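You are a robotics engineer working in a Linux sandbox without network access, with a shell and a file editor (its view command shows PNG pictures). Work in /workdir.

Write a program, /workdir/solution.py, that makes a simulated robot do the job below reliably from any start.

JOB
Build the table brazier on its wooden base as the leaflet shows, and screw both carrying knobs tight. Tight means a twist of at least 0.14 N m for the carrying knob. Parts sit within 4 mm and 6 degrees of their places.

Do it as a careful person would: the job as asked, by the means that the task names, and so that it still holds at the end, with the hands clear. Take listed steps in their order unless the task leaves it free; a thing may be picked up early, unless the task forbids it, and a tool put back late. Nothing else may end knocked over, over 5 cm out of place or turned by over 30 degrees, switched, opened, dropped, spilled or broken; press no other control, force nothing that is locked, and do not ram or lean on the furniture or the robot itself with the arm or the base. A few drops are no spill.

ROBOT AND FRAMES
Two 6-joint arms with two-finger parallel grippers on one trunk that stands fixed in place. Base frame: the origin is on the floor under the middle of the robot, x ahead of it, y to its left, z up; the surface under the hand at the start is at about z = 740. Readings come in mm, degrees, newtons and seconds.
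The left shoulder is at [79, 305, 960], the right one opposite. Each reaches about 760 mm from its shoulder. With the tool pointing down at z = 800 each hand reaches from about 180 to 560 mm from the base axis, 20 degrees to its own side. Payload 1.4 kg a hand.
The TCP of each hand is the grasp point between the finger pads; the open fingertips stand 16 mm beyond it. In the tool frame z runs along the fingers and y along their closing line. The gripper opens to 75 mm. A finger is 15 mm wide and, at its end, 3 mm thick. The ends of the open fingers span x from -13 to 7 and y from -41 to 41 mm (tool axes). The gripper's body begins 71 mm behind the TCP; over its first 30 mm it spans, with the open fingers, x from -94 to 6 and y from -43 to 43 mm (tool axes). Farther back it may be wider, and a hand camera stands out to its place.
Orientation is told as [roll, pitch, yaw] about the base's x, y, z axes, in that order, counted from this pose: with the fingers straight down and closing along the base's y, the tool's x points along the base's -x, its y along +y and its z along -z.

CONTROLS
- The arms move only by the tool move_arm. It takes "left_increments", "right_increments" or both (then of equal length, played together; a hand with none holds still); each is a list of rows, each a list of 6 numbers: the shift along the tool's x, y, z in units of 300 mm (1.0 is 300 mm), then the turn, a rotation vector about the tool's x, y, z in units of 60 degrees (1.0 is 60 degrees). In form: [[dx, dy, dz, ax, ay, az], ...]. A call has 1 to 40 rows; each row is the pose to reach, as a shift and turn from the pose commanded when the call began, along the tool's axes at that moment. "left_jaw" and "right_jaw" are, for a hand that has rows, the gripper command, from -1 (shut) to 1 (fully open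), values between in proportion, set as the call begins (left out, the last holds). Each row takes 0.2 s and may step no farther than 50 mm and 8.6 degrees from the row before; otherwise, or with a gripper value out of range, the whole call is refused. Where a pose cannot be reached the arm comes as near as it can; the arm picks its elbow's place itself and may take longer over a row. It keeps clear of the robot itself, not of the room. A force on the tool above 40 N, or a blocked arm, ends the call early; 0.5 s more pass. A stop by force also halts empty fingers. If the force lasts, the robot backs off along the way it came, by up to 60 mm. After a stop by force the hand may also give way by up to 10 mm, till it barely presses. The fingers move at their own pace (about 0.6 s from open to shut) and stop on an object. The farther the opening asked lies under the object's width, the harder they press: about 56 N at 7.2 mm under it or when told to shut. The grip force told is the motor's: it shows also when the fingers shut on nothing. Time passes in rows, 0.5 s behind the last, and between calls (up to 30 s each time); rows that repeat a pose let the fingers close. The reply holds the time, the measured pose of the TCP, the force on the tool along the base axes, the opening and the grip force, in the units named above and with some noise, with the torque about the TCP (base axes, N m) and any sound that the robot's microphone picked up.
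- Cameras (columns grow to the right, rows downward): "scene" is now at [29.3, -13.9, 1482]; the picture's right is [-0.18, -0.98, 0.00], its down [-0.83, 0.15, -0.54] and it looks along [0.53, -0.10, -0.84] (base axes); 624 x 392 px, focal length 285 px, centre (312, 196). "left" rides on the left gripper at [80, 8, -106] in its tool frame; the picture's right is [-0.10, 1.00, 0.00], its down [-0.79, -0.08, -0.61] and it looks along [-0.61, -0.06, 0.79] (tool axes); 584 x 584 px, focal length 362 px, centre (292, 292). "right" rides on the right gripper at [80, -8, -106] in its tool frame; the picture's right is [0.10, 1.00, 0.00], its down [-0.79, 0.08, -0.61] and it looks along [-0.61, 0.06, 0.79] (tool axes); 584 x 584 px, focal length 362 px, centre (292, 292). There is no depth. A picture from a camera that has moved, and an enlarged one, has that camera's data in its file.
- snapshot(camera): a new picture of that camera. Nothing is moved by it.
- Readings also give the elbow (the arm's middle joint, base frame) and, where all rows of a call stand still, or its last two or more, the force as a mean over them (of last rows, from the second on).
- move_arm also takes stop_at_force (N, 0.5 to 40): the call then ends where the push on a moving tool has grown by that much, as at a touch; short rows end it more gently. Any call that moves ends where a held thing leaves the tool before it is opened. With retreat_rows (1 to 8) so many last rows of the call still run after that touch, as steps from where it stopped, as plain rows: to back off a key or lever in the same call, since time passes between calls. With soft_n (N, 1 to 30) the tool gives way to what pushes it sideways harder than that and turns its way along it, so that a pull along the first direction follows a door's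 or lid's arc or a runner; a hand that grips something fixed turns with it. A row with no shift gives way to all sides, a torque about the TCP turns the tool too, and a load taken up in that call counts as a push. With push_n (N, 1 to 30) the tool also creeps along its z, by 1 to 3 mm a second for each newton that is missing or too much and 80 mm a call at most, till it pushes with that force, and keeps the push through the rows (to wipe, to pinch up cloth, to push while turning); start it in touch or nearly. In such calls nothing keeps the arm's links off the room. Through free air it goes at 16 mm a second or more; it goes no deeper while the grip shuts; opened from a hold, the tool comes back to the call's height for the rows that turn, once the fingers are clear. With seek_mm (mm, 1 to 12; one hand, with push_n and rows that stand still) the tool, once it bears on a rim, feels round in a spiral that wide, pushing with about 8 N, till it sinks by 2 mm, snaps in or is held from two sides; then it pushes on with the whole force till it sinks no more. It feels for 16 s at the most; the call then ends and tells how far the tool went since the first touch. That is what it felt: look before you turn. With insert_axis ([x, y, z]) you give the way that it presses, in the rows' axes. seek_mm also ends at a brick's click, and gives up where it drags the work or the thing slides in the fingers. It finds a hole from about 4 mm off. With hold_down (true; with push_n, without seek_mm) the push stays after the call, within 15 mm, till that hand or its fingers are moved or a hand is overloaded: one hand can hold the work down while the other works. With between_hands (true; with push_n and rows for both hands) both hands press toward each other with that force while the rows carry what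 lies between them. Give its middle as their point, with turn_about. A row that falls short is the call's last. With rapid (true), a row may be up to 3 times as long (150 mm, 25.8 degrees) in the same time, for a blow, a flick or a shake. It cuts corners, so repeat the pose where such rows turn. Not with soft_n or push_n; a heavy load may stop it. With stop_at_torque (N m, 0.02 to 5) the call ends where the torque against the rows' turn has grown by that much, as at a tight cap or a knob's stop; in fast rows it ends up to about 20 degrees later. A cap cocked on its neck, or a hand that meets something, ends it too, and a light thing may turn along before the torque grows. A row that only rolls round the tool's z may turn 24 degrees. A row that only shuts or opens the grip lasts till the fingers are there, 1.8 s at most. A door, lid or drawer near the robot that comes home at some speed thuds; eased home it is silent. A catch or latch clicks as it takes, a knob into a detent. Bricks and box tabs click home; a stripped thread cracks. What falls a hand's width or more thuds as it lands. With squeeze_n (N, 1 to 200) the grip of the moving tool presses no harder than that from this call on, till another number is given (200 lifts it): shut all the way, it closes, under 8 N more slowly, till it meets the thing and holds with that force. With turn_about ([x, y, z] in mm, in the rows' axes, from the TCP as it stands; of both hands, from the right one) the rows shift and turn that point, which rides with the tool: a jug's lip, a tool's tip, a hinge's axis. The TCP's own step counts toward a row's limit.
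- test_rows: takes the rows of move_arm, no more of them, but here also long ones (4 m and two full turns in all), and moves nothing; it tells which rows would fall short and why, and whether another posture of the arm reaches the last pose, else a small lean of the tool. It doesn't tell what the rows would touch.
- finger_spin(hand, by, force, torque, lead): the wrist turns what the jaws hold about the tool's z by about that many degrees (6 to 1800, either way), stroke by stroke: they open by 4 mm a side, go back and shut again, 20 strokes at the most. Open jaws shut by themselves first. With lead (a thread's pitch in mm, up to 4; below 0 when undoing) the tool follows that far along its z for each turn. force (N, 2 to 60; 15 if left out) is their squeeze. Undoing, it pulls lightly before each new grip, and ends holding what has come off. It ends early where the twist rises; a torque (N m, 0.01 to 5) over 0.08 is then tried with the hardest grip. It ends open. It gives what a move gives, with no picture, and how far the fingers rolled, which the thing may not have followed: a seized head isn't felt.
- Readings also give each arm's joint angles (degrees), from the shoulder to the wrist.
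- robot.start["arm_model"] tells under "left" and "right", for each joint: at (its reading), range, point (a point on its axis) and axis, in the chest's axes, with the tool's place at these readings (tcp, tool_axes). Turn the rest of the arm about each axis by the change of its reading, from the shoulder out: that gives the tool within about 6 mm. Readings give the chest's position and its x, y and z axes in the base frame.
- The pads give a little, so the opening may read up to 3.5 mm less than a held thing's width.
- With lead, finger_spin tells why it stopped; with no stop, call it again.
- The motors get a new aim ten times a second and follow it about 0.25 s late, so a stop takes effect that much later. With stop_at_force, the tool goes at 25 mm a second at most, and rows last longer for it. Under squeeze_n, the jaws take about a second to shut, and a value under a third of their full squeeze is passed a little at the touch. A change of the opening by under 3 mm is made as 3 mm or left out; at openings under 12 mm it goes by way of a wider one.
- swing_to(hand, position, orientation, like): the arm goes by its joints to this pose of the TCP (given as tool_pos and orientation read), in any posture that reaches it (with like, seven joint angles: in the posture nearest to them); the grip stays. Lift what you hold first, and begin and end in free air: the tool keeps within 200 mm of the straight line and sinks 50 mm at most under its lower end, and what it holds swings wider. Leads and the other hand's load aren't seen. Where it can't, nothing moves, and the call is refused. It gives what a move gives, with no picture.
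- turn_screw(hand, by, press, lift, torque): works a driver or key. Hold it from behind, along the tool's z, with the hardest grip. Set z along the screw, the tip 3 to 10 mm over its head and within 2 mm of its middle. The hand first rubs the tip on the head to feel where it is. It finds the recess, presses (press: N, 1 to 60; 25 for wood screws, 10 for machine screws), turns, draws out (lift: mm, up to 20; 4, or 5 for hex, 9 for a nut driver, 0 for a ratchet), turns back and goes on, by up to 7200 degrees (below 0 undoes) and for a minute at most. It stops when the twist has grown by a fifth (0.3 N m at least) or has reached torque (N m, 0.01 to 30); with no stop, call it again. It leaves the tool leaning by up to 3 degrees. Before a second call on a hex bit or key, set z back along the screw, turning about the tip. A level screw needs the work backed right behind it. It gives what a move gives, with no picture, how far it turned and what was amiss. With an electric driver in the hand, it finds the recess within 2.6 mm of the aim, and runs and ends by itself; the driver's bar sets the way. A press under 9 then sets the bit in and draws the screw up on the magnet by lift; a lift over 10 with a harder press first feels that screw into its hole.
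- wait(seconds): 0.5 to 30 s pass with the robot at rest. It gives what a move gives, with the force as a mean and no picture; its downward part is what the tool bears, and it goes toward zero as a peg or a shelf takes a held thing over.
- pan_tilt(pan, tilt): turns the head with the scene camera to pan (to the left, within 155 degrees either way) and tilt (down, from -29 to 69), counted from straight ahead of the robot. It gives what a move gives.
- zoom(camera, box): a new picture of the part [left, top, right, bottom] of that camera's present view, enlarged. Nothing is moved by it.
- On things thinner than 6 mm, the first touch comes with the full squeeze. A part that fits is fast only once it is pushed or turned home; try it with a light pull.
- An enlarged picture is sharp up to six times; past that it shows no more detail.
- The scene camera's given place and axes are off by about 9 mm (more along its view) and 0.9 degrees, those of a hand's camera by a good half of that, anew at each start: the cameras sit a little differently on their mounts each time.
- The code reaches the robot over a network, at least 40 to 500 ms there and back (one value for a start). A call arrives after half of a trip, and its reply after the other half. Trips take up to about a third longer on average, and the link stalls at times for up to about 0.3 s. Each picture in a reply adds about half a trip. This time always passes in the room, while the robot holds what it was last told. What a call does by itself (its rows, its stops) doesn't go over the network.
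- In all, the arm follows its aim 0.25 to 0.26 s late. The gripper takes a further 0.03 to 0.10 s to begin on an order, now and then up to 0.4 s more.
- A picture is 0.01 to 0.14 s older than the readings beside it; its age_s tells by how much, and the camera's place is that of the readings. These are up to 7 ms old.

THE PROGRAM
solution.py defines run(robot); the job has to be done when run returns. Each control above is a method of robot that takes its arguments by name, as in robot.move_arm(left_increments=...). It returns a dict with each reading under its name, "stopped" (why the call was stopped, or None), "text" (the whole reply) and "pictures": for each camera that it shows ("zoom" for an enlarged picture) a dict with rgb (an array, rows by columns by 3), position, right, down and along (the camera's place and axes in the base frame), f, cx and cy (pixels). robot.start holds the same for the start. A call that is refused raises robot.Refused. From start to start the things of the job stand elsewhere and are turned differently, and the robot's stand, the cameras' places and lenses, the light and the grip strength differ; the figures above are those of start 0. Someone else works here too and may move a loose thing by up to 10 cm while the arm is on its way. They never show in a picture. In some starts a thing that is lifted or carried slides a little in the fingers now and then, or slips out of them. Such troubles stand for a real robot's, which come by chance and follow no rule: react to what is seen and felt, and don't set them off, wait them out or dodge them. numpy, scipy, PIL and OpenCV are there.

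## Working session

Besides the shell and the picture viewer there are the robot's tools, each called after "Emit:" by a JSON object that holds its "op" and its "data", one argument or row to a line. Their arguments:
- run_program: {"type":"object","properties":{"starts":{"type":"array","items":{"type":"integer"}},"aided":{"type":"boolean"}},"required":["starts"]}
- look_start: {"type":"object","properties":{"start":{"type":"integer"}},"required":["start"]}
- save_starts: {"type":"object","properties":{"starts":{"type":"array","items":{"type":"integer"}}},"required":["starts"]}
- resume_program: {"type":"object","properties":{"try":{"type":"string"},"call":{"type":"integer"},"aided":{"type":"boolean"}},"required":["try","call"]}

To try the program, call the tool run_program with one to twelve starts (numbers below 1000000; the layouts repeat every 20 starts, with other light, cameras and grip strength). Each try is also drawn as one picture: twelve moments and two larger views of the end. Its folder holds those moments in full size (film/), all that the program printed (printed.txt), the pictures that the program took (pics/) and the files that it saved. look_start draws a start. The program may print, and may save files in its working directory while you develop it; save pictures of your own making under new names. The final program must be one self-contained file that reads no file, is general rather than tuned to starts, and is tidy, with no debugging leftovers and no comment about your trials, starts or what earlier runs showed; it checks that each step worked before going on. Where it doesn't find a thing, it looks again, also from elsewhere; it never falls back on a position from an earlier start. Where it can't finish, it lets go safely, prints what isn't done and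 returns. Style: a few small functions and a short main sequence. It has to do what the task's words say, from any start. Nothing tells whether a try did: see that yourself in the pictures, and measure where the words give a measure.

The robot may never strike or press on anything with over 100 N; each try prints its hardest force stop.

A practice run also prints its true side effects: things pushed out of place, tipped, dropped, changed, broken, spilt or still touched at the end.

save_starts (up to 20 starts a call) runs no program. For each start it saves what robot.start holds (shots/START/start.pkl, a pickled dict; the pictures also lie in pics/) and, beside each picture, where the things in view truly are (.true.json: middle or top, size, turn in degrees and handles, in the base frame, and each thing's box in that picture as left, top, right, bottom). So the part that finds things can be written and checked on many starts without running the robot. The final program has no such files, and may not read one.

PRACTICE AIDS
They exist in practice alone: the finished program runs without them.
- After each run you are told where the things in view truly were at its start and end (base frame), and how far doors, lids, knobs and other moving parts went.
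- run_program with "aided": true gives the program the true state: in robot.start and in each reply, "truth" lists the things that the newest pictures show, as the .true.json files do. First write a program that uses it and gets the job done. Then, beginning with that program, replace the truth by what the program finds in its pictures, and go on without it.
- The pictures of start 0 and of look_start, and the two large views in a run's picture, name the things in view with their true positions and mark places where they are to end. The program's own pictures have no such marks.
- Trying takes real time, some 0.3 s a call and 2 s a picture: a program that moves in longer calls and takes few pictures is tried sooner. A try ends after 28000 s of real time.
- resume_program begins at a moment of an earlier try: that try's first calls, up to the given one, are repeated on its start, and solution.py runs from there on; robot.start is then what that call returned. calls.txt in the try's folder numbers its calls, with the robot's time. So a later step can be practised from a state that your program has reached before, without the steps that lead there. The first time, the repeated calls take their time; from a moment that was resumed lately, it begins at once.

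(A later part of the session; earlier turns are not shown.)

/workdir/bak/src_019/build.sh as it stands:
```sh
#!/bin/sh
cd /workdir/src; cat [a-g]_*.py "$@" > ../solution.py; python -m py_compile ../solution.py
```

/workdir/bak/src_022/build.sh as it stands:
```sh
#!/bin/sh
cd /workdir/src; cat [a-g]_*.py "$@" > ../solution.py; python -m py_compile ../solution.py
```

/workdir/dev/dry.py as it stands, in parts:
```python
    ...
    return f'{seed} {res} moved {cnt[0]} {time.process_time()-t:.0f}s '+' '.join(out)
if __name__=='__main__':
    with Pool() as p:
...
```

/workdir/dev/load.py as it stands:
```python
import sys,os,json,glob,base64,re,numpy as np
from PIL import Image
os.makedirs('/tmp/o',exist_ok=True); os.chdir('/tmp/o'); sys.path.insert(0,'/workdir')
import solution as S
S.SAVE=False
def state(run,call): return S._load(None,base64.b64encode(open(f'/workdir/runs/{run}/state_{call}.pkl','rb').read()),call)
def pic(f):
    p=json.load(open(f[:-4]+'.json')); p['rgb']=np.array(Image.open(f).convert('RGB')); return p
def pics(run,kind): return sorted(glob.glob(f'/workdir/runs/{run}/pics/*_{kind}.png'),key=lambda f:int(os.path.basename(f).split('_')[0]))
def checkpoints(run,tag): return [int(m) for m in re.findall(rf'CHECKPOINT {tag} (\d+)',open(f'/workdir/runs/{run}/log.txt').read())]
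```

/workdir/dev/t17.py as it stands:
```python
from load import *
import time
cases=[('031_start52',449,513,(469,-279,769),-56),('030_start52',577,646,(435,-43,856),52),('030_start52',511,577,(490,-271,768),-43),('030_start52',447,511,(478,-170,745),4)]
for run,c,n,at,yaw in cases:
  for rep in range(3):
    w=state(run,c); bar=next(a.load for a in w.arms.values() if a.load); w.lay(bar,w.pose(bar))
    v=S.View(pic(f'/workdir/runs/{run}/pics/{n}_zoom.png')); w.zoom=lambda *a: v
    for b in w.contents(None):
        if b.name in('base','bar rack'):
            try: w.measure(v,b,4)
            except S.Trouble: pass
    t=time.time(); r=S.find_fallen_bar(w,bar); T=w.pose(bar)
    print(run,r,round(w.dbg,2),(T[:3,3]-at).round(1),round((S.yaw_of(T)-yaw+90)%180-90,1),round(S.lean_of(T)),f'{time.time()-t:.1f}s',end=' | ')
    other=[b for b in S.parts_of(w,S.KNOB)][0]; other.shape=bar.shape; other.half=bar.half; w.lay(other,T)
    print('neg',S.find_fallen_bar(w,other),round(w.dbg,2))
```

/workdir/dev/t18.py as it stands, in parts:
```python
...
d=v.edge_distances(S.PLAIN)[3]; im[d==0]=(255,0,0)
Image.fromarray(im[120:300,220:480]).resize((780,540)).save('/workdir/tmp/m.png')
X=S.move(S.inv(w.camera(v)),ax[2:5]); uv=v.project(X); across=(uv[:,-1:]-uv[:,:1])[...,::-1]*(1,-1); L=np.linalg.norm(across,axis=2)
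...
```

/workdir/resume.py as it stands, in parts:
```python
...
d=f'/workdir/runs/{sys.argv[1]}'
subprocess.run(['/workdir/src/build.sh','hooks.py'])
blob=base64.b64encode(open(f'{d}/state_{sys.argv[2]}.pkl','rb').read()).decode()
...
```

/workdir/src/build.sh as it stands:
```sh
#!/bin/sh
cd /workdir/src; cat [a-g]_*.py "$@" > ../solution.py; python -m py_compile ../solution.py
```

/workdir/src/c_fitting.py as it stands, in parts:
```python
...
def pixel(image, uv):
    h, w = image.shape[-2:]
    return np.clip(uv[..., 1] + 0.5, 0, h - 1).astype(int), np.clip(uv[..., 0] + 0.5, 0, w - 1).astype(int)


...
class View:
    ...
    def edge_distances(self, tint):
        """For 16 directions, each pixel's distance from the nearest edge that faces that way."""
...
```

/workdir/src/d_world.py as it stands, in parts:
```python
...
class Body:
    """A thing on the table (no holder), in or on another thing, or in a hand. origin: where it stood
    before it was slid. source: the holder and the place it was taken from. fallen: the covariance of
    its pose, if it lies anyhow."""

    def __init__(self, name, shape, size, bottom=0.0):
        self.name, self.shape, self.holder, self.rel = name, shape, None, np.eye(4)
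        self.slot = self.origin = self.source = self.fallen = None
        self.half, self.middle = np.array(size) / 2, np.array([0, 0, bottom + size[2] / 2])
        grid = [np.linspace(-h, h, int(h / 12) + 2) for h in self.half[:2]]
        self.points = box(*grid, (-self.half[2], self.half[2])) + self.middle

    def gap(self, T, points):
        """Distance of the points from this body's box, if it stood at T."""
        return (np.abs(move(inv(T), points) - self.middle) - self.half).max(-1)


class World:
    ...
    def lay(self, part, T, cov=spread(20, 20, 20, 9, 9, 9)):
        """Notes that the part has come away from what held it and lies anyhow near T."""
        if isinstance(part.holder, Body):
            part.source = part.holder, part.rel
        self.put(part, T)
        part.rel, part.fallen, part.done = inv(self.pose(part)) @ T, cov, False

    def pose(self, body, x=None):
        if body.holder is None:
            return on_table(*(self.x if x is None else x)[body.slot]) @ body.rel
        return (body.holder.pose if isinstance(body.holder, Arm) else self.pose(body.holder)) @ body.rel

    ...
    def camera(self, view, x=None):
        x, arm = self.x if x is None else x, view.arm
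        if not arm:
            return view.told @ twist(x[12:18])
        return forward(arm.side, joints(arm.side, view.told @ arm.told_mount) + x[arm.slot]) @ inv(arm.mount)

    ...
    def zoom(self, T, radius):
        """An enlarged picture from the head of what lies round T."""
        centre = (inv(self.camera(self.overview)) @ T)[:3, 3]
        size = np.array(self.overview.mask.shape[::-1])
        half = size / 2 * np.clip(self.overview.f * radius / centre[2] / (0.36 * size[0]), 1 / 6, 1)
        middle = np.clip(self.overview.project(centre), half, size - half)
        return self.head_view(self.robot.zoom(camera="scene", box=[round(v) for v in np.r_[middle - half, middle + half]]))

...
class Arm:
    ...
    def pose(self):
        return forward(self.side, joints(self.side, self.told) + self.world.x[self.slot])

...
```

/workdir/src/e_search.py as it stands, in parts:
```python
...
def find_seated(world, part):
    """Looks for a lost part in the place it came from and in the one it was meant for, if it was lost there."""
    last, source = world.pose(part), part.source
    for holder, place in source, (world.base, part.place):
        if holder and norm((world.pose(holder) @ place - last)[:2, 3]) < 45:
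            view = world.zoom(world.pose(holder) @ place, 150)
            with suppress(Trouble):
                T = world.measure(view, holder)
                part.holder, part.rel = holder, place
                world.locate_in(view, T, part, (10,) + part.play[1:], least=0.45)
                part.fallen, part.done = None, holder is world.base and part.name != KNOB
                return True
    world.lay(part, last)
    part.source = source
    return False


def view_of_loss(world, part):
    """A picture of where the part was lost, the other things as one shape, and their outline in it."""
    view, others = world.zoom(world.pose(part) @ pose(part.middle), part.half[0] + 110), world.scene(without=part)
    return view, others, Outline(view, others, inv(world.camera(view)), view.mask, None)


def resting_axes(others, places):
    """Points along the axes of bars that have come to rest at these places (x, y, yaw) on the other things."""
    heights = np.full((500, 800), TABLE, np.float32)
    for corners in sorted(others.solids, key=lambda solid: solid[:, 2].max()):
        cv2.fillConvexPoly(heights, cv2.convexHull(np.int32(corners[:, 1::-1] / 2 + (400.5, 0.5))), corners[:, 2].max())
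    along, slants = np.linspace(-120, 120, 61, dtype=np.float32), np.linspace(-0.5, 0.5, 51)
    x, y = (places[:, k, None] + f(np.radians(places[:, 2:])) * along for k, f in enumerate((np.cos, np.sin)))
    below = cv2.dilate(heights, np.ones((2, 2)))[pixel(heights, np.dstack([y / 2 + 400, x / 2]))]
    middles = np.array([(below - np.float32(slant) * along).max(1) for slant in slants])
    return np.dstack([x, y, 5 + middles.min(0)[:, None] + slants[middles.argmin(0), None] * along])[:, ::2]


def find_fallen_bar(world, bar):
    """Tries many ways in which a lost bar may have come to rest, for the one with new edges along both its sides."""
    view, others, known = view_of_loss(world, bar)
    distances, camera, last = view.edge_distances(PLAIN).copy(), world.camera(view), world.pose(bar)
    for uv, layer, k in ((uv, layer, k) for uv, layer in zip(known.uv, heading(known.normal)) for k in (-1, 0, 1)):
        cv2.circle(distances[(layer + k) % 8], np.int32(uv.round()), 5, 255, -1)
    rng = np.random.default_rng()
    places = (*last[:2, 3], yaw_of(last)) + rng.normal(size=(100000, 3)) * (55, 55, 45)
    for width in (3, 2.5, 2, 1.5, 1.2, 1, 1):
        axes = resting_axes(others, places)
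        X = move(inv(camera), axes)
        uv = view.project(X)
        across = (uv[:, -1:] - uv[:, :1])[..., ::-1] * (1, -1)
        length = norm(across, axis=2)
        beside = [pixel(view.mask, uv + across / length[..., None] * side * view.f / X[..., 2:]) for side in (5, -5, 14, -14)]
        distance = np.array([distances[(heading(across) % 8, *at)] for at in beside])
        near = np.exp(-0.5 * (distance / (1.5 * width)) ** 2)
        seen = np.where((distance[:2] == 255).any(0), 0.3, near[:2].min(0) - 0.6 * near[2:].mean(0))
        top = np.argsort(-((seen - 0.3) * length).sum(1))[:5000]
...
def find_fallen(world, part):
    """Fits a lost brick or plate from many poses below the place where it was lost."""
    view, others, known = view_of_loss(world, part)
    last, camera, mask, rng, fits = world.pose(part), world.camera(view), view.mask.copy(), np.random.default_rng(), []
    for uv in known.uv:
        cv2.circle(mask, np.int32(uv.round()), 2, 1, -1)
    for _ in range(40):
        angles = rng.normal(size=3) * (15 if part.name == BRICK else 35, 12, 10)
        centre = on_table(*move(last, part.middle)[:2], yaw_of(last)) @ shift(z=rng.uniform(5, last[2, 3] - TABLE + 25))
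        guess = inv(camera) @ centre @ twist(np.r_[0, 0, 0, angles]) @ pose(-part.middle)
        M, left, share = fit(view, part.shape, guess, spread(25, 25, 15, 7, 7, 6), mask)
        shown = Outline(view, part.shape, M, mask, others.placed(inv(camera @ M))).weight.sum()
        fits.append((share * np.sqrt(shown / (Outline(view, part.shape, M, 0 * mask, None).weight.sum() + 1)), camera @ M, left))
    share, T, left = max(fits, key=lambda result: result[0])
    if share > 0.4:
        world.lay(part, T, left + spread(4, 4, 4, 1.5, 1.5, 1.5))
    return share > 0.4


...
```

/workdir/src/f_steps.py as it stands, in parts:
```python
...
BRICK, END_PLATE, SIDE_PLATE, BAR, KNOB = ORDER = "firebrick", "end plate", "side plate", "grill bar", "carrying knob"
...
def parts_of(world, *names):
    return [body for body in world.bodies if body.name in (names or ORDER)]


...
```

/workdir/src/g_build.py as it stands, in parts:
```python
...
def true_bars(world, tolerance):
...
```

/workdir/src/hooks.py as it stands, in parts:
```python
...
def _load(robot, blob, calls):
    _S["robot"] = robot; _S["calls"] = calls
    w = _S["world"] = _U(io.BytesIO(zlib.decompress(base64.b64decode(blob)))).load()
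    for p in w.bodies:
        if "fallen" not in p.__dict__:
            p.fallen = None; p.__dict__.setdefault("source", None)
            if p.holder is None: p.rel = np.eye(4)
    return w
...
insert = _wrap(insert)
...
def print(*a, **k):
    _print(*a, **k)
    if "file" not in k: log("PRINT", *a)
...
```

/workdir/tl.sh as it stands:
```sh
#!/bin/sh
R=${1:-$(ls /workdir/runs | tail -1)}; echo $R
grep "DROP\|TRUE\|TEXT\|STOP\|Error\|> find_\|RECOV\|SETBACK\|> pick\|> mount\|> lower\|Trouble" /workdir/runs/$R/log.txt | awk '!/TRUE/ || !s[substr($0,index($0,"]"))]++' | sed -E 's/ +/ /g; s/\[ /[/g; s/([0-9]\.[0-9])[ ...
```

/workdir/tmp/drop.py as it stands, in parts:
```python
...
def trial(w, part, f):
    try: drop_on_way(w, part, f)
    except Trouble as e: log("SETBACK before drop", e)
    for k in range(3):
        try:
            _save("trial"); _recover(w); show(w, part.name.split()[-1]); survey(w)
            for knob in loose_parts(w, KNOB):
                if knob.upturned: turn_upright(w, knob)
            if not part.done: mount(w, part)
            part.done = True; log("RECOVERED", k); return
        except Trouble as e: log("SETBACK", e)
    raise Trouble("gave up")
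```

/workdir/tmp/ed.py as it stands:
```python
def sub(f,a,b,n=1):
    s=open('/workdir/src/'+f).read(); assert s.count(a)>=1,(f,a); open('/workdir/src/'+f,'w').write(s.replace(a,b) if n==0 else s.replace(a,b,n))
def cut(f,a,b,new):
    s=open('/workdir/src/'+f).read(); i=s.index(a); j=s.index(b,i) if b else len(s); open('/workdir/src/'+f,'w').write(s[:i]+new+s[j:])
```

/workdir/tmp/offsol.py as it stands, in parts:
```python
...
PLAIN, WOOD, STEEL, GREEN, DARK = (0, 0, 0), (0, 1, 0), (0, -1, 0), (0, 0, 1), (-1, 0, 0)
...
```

```bash
cd /workdir; awk '/DROPPED grill bar 0.42/{f=1} f' runs/032_start52/log.txt | grep -v "TRUE\|settle" | cut -c1-150 | head -22; cat > dev/zoomof.py <<'E'
from load import *
def zoom_at(run,n,first):
    calls=[l.split() for l in open(f'/workdir/runs/{run}/calls.txt')]
    z=[int(l[0]) for l in calls if len(l)>3 and l[3]=='zoom' and int(l[0])>first]; f=pics(run,'zoom')
    return f[len(f)-len(z)+z.index(n)]
if __name__=='__main__':
    fs=[zoom_at(sys.argv[1],int(n),int(sys.argv[2])) for n in sys.argv[3:]]; print(fs)
    Image.fromarray(np.hstack([pic(f)['rgb'] for f in fs])).save('/workdir/tmp/m.png')
E
cd dev; python zoomof.py 032_start52 432 625 644
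```

```text
[610 1027] DROPPED grill bar 0.42 of 36 rows at [ 508.6 -204.3  886.4]
[610 1027] CHECKPOINT trial 610
[610 1027] free_hands 
[619 1044] survey 
[621 1046] find  base  0.5
[622 1046]    fit 66 n=68 share 0.65 w 3412 d [ 1.2 -1.5  1.8 -0.3 -0.1 -0. ] sd [0.1 0.1 0.2 0.1 0.1 0. ] 1.1s
[622 1046]   -> find True [371.  31. 740. -88.]
[622 1046] find  plate rack  0.5
[623 1046]    fit 67 n=17 share 0.66 w 876 d [-0.1  0.1 -1.2  0.1 -0.1 -0. ] sd [0.3 0.2 0.4 0.1 0.1 0.1] 0.4s
[623 1046]   -> find True [ 536.  331.  740. -111.]
[623 1046] find  bar rack  0.5
[624 1046]    fit 68 n=6 share 0.67 w 1008 d [-1.7  1.8 -0.1  0.3  0.1  0.3] sd [0.2 0.3 0.4 0.1 0.1 0.1] 0.4s
[624 1046]   -> find True [ 554. -363.  740.  -84.]
[624 1046] find_seated  grill bar
[624 1046]   -> find_seated False
[624 1046] find_fallen_bar  grill bar
[625 1046]   -> find_fallen_bar True [ 295.7 -140.5  766.2] -8 0 79.71271521064001
[625 1046] find  carrying knob  0.5
[626 1046]    fit 69 n=2 share 0.65 w 256 d [-0.2 -0.2  0.5 -0.  -0.  -0. ] sd [0.4 0.6 0.9 0.1 0.1 0.1] 0.3s
[626 1046]    fit 70 n=2 share 0.32 w 250 d [ 6.2 10.1  1.  -0.  -0.  -0. ] sd [0.4 0.7 1.  0.1 0.1 0.1] 0.2s
[626 1046]    fit 71 n=2 share 0.65 w 256 d [-0.  -0.   0.2 -0.  -0.  -0. ] sd [0.3 0.4 0.6 0.1 0.1 2.7] 0.2s
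[626 1046]   -> find True [336. 486. 740.  -0.]
['/workdir/runs/032_start52/pics/679_zoom.png', '/workdir/runs/032_start52/pics/698_zoom.png']
```

View /workdir/tmp/m.png

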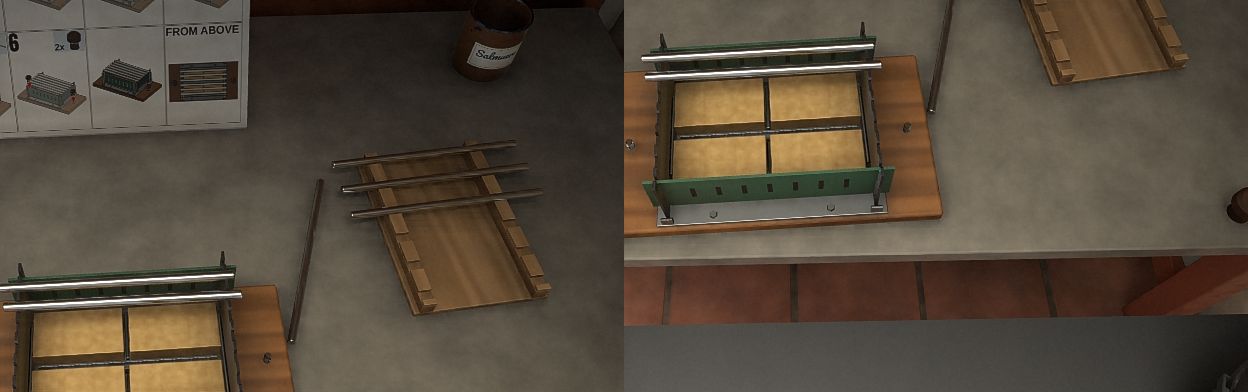

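```bash
cd /workdir; python - <<'E'
import sys; sys.path.insert(0,'tmp')
from ed import *
sub('e_search.py','''    rng = np.random.default_rng()
    places =''','''    distances[:, view.mask > 0] = 99
    rng = np.random.default_rng()
    places =''')
sub('e_search.py','view.edge_distances(PLAIN).copy(), world.camera(view), world.pose(bar)','view.edge_distances(PLAIN).copy(), world.camera(view), bar.lost')
sub('e_search.py','world.zoom(world.pose(part) @ pose(part.middle), part.half[0] + 110)','world.zoom(part.lost @ pose(part.middle), part.half[0] + 130)')
sub('e_search.py','last, camera, mask, rng, fits = world.pose(part),','last, camera, mask, rng, fits = part.lost,')
sub('e_search.py','''    last, source = world.pose(part), part.source
''','''    last, source = part.lost, part.source
''')
sub('e_search.py','''    world.lay(part, last)
    part.source = source
''','''    world.lay(part, last)
    part.source, part.lost = source, last
''')
sub('d_world.py','''        if isinstance(part.holder, Body):
            part.source = part.holder, part.rel
''','''        if isinstance(part.holder, Body):
            part.source = part.holder, part.rel
        part.lost = T if part.holder or part.lost is None else part.lost
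''')
sub('d_world.py','self.slot = self.origin = self.source = self.fallen = None','self.slot = self.origin = self.source = self.lost = self.fallen = None')
sub('d_world.py','''source: the holder and the place it was taken from. fallen: the covariance of
    its pose, if it lies anyhow."""''','''source: the holder and the place it was taken from. lost: where it came away
    from what held it. fallen: the covariance of its pose, if it lies anyhow."""''')
sub('hooks.py','''    for p in w.bodies:
''','''    for p in w.bodies:
        p.__dict__.setdefault("lost", None)
''')
E
src/build.sh hooks.py; cd dev; sed -i "s/^cases=\[/cases=[('032_start52',610,679,(522,-179,745),-16),/; s/range(3)/range(1)/" t17.py; python t17.py; cd ..; python resume.py 022_start52 432 tmp/r3.py >/dev/null; cp tmp/drop.py tmp/r3.py; cat >> tmp/r3.py <<'E'

def RESUME(w):
    B = parts_of(w, BAR)
    for part, f in ((B[0], 0.42), (B[1], 0.66), (B[2], 0.85), (B[3], 0.3), (B[4], 1.0), (B[5], 0.5)):
        trial(w, part, f)
    true_bars(w, 2.4)
E
python resume.py 022_start52 432 tmp/r3.py
```

```text
032_start52 True 0.88 [-1.  -7.1  0. ] -0.2 0 2.9s | neg False 0.47
031_start52 True 0.77 [-5.7 -8.4  1.6] -0.1 11 3.5s | neg False 0.44
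030_start52 True 0.76 [-2.6 -7.2 -0. ] -0.4 0 3.4s | neg False 0.42
030_start52 True 0.8 [-4.2 -8.4 -0.1] -0.4 10 3.3s | neg False 0.5
030_start52 True 0.92 [-7.3 -7.1  0. ] -0.7 0 3.1s | neg False 0.37
022_start52 194888
```

Emit:
{"op": "resume_program", "data": {
  "try": "022_start52",
  "call": 432,
  "aided": true
}}

```text
start 52: the program ran to its end; ended at 1134 s after 232 calls; force stops 0; side effects: none; picture: runs/033_start52/film.png
truly, at the start (base frame, mm): brazier base middle [519.0, -24.0, 763.0], turned -91.0 degrees; firebrick middle [335.0, 277.0, 751.0], turned 107.0 degrees; firebrick middle [328.0, 116.0, 751.0], turned -120.0 degrees; firebrick middle [315.0, -229.0, 751.0], turned 110.0 degrees; firebrick middle [363.0, -403.0, 751.0], turned -51.0 degrees; notched end plate middle [475.0, 358.0, 792.0], turned -111.0 degrees; side plate middle [561.0, 326.0, 781.0], turned -111.0 degrees; notched end plate middle [518.0, 342.0, 792.0], turned -111.0 degrees; side plate middle [604.0, 310.0, 781.0], turned -111.0 degrees; grill bar middle [459.0, -368.0, 767.0], turned -83.0 degrees; grill bar middle [499.0, -363.0, 767.0], turned -83.0 degrees; grill bar middle [538.0, -358.0, 767.0], turned -83.0 degrees; grill bar middle [578.0, -353.0, 767.0], turned -83.0 degrees; grill bar middle [618.0, -348.0, 767.0], turned -83.0 degrees; grill bar middle [658.0, -343.0, 767.0], turned -83.0 degrees; carrying knob middle [349.0, -47.0, 758.0], turned 32.0 degrees
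truly, at the end (base frame, mm): brazier base middle [373.0, 36.0, 763.0], turned -88.0 degrees; firebrick middle [405.0, 89.0, 775.0], turned 92.0 degrees; firebrick middle [336.0, 86.0, 775.0], turned -88.0 degrees; firebrick middle [409.0, -15.0, 775.0], turned -87.0 degrees; firebrick middle [341.0, -16.0, 775.0], turned 92.0 degrees; notched end plate middle [378.0, -70.0, 806.0], turned -178.0 degrees; side plate middle [447.0, 39.0, 805.0], turned 92.0 degrees; notched end plate middle [369.0, 142.0, 806.0], turned 2.0 degrees; side plate middle [300.0, 33.0, 805.0], turned -88.0 degrees; grill bar middle [431.0, 34.0, 846.0], turned 92.0 degrees; grill bar middle [408.0, 36.0, 846.0], turned 92.0 degrees; grill bar middle [504.0, 9.0, 801.0], turned 54.0 degrees; grill bar middle [578.0, -353.0, 767.0], turned -83.0 degrees; grill bar middle [618.0, -348.0, 767.0], turned -83.0 degrees; grill bar middle [657.0, -343.0, 767.0], turned -83.0 degrees; carrying knob middle [331.0, 488.0, 758.0], turned 33.0 degrees
Traceback (most recent call last):
  File "solution.py", line 1767, in run
    try: RESUME(_load(robot, BLOB, CALLS)) if "RESUME" in globals() else _run(robot)
         ~~~~~~^^^^^^^^^^^^^^^^^^^^^^^^^^^
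  File "solution.py", line 1806, in RESUME
    trial(w, part, f)
    ~~~~~^^^^^^^^^^^^
  File "solution.py", line 1801, in trial
    raise Trouble("gave up")
<run_path>.Trouble: gave up
```

```bash
cd /workdir; ./tl.sh | grep -v "\-83.0\|846.0\|> lower\|seated F"
```

```text
033_start52
[446 769] -> pick 9.3 [-0.4 0. -0.8 0. 15.9 0. ]
[448 775] DROPPED grill bar 0.4 of 47 rows at [477.1 -234.5 885.4]
[456 789] TRUE grill bar [485.0, -210.0, 764.0] -18.0 162
[456 789] TRUE grill bar [539.0, -358.0, 767.0] -82.0 10
[462 790] -> find_fallen_bar True [479.9 -217.3 764.2] -19 9 80.4
[478 821] -> pick 9.3 [-1.1 0. -7.5 0. 15.7 0. ]
[498 852] -> mount [-0.1 0.1 0. 0. 0. 0.1]
[498 852] RECOVERED 0
[511 877] -> pick 9.3 [0.4 0. -1.4 0. 7.9 0. ]
[513 884] TEXT heard: thud
[513 884] DROPPED grill bar 0.6 of 42 rows at [473.2 -117.3 886.1]
[521 899] TRUE grill bar [477.0, -111.0, 765.0] 26.0 18
[527 900] -> find_fallen_bar True [474.1 -118. 766.2] 25 9 77.8
[543 933] -> pick 8.9 [-5.1 0. -7.8 0. 24.5 0. ]
[561 958] -> mount [0. 0.1 -0.1 -0. -0. -0.1]
[561 958] RECOVERED 0
[574 982] -> pick 9.5 [0.6 0. -0.9 0. -0.1 0. ]
[576 990] DROPPED grill bar 0.8 of 35 rows at [428.4 -26.2 884.6]
[585 1007] TRUE grill bar [500.0, 4.0, 803.0] 55.0 60
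[592 1009] -> find_fallen_bar True [242.7 -13.2 745. ] 89 0 94.6
[605 1038] SETBACK a grill bar was not gripped
[620 1055] -> find_fallen_bar True [241.4 -129.1 745. ] 89 0 95.9
[633 1085] SETBACK a grill bar was not gripped
[641 1100] TRUE grill bar [503.0, 8.0, 802.0] 55.0 60
[648 1102] -> find_fallen_bar True [242.2 -64.6 745. ] 89 0 96.4
[664 1134] SETBACK a grill bar was not gripped
 raise Trouble("gave up")
<run_path>.Trouble: gave up
```

```bash
cd /workdir; python - <<'E'
import sys; sys.path.insert(0,'tmp')
from ed import *
cut('e_search.py','    along, slants = np.linspace','def find_fallen_bar','''    along, slants = np.linspace(-120, 120, 61, dtype=np.float32), np.linspace(-0.8, 0.8, 65)
    x, y = (places[:, k, None] + f(np.radians(places[:, 2:])) * along for k, f in enumerate((np.cos, np.sin)))
    below = cv2.dilate(heights, np.ones((2, 2)))[pixel(heights, np.dstack([y / 2 + 400, x / 2]))]
    middles = np.array([(below - np.float32(np.tan(slant)) * along)[:, np.abs(along) <= 122 * np.cos(slant)].max(1)
                        for slant in slants])
    slant, yaw = slants[middles.argmin(0)], np.radians(places[:, 2])
    axis = np.c_[np.cos(slant) * np.cos(yaw), np.cos(slant) * np.sin(yaw), np.sin(slant)]
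    return np.c_[places[:, :2], middles.min(0) + 5][:, None] + axis[:, None] * along[::2, None]


''')
sub('e_search.py','''        axes = resting_axes(others, places)
''','''        places = places[places[:, 0] > world.table[0] + 25]
        axes = resting_axes(others, places)
''')
E
src/build.sh hooks.py; cd dev; python zoomof.py 033_start52 432 592; sed -i "s/^cases=\[/cases=[('033_start52',576,$(python zoomof.py 033_start52 432 592 | grep -o '[0-9]*_zoom' | tr -dc 0-9),(500,4,803),55),/" t17.py; python t17.py
```

```text
['/workdir/runs/033_start52/pics/646_zoom.png']
033_start52 True 0.68 [-4.3 -9.2  3.7] -1.3 30 3.0s | neg False 0.42
032_start52 True 0.88 [-0.2 -8.3  0. ] -0.1 0 3.0s | neg False 0.5
031_start52 True 0.77 [-5.7 -7.5  0.7] -0.5 11 3.2s | neg False 0.42
030_start52 True 0.74 [-2.4 -6.9 -0. ] -0.1 0 3.0s | neg False 0.4
030_start52 True 0.81 [-8.3 -5.2 -0.7] -0.5 10 3.0s | neg False 0.51
030_start52 True 0.92 [-4.7 -7.8  0. ] -1.1 0 3.0s | neg False 0.36
```

```bash
cd /workdir; src/build.sh hooks.py; timeout 560 python dev/dry.py 0 20 2>&1 | tail -22 | cut -c1-200
```

```text
0 ok moved 5 11s (SLIDE, base, 2, ([390.0, -10.0], -87, 541), [34, 20], 0) (pk, end, -32, 44, 0) (SLIDE, plate rack, 1, [-20.0, 0.0], [10], 1) (stroke, 27)
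1 ok moved 3 9s (SLIDE, base, 1, ([360.0, 30.0], -87, 492), [10, 10], 0) (SLIDE, plate rack, 1, [-60.0, 0.0], [10], 1) (SLIDE, plate rack, 1, [60.0, 0.0], [10], 0)
2 ok moved 3 9s (SLIDE, base, 1, ([370.0, 30.0], -92, 496), [10, 20], 0) (stroke, 24)
3 ok moved 4 11s (SLIDE, base, 1, ([360.0, 30.0], -87, 492), [10, 10], 0)
4 ok moved 4 10s (SLIDE, base, 1, ([390.0, 30.0], -92, 511), [20, 28], 0) (SLIDE, plate rack, 1, [-50.0, 0.0], [10], 1) (stroke, 26) (SLIDE, plate rack, 1, [50.0, 0.0], [10], 0)
5 ok moved 3 10s (SLIDE, base, 1, ([370.0, 30.0], -87, 499), [10, 10], 0) (SLIDE, plate rack, 1, [-110.0, -60.0], [20], 3) (SLIDE, plate rack, 1, [110.0, 60.0], [10], 0)
6 ok moved 2 9s (SLIDE, base, 1, ([370.0, 30.0], -87, 499), [10, 10], 0) (SLIDE, plate rack, 1, [-130.0, -20.0], [20], 3) (SLIDE, plate rack, 1, [130.0, 20.0], [10], 0)
7 ok moved 4 11s (SLIDE, base, 2, ([370.0, 30.0], -87, 499), [20, 10], 0) (SLIDE, plate rack, 2, [-70.0, 60.0], [10], 1) (SLIDE, plate rack, 2, [70.0, -60.0], [10], 0)
8 ok moved 4 10s (SLIDE, base, 1, ([360.0, 30.0], -87, 492), [10, 10], 0)
9 ok moved 3 10s (SLIDE, base, 1, ([370.0, 30.0], -87, 499), [10, 10], 0) (SLIDE, plate rack, 1, [-90.0, 0.0], [10], 2) (SLIDE, plate rack, 1, [90.0, 0.0], [10], 0)
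10 ok moved 3 10s (SLIDE, base, 1, ([360.0, 30.0], -87, 492), [10, 10], 0) (SLIDE, plate rack, 1, [-80.0, 0.0], [10], 2) (SLIDE, plate rack, 1, [80.0, 0.0], [10], 0)
11 ok moved 4 11s (SLIDE, base, 2, ([360.0, 10.0], -92, 501), [20, 10], 0) (SLIDE, plate rack, 1, [-20.0, 0.0], [10], 1) (stroke, 27)
12 ok moved 4 11s (SLIDE, base, 1, ([360.0, 30.0], -87, 492), [10, 10], 0) (SLIDE, plate rack, 1, [-30.0, 0.0], [10], 1) (SLIDE, plate rack, 1, [30.0, -0.0], [10], 0)
13 ok moved 2 10s (SLIDE, base, 1, ([370.0, 30.0], -87, 499), [10, 10], 0) (SLIDE, plate rack, 1, [-80.0, -40.0], [10], 2) (SLIDE, plate rack, 1, [80.0, 40.0], [10], 0)
14 ok moved 3 10s (SLIDE, base, 1, ([370.0, 30.0], -87, 499), [10, 10], 0) (SLIDE, plate rack, 1, [-80.0, 0.0], [10], 2) (SLIDE, plate rack, 1, [80.0, -0.0], [10], 0)
15 ok moved 3 10s (SLIDE, base, 2, ([340.0, 10.0], -82, 499), [10, 10], 0) (stroke, 22)
16 ok moved 4 11s (SLIDE, base, 1, ([360.0, 30.0], -87, 492), [10, 10], 0) (SLIDE, plate rack, 1, [-30.0, 20.0], [10], 1) (SLIDE, plate rack, 1, [30.0, -20.0], [10], 0)
17 ok moved 4 11s (SLIDE, base, 1, ([370.0, 30.0], -87, 499), [20, 10], 0) (SLIDE, plate rack, 1, [-90.0, 0.0], [10], 2) (SLIDE, plate rack, 1, [90.0, -0.0], [10], 0)
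18 ok moved 3 10s (SLIDE, base, 2, ([350.0, 20.0], -87, 493), [10, 10], 0)
19 ok moved 4 11s (SLIDE, base, 1, ([360.0, 30.0], -87, 492), [20, 10], 0) (SLIDE, plate rack, 1, [-120.0, 60.0], [10], 2) (SLIDE, plate rack, 1, [120.0, -60.0], [10], 0)
```

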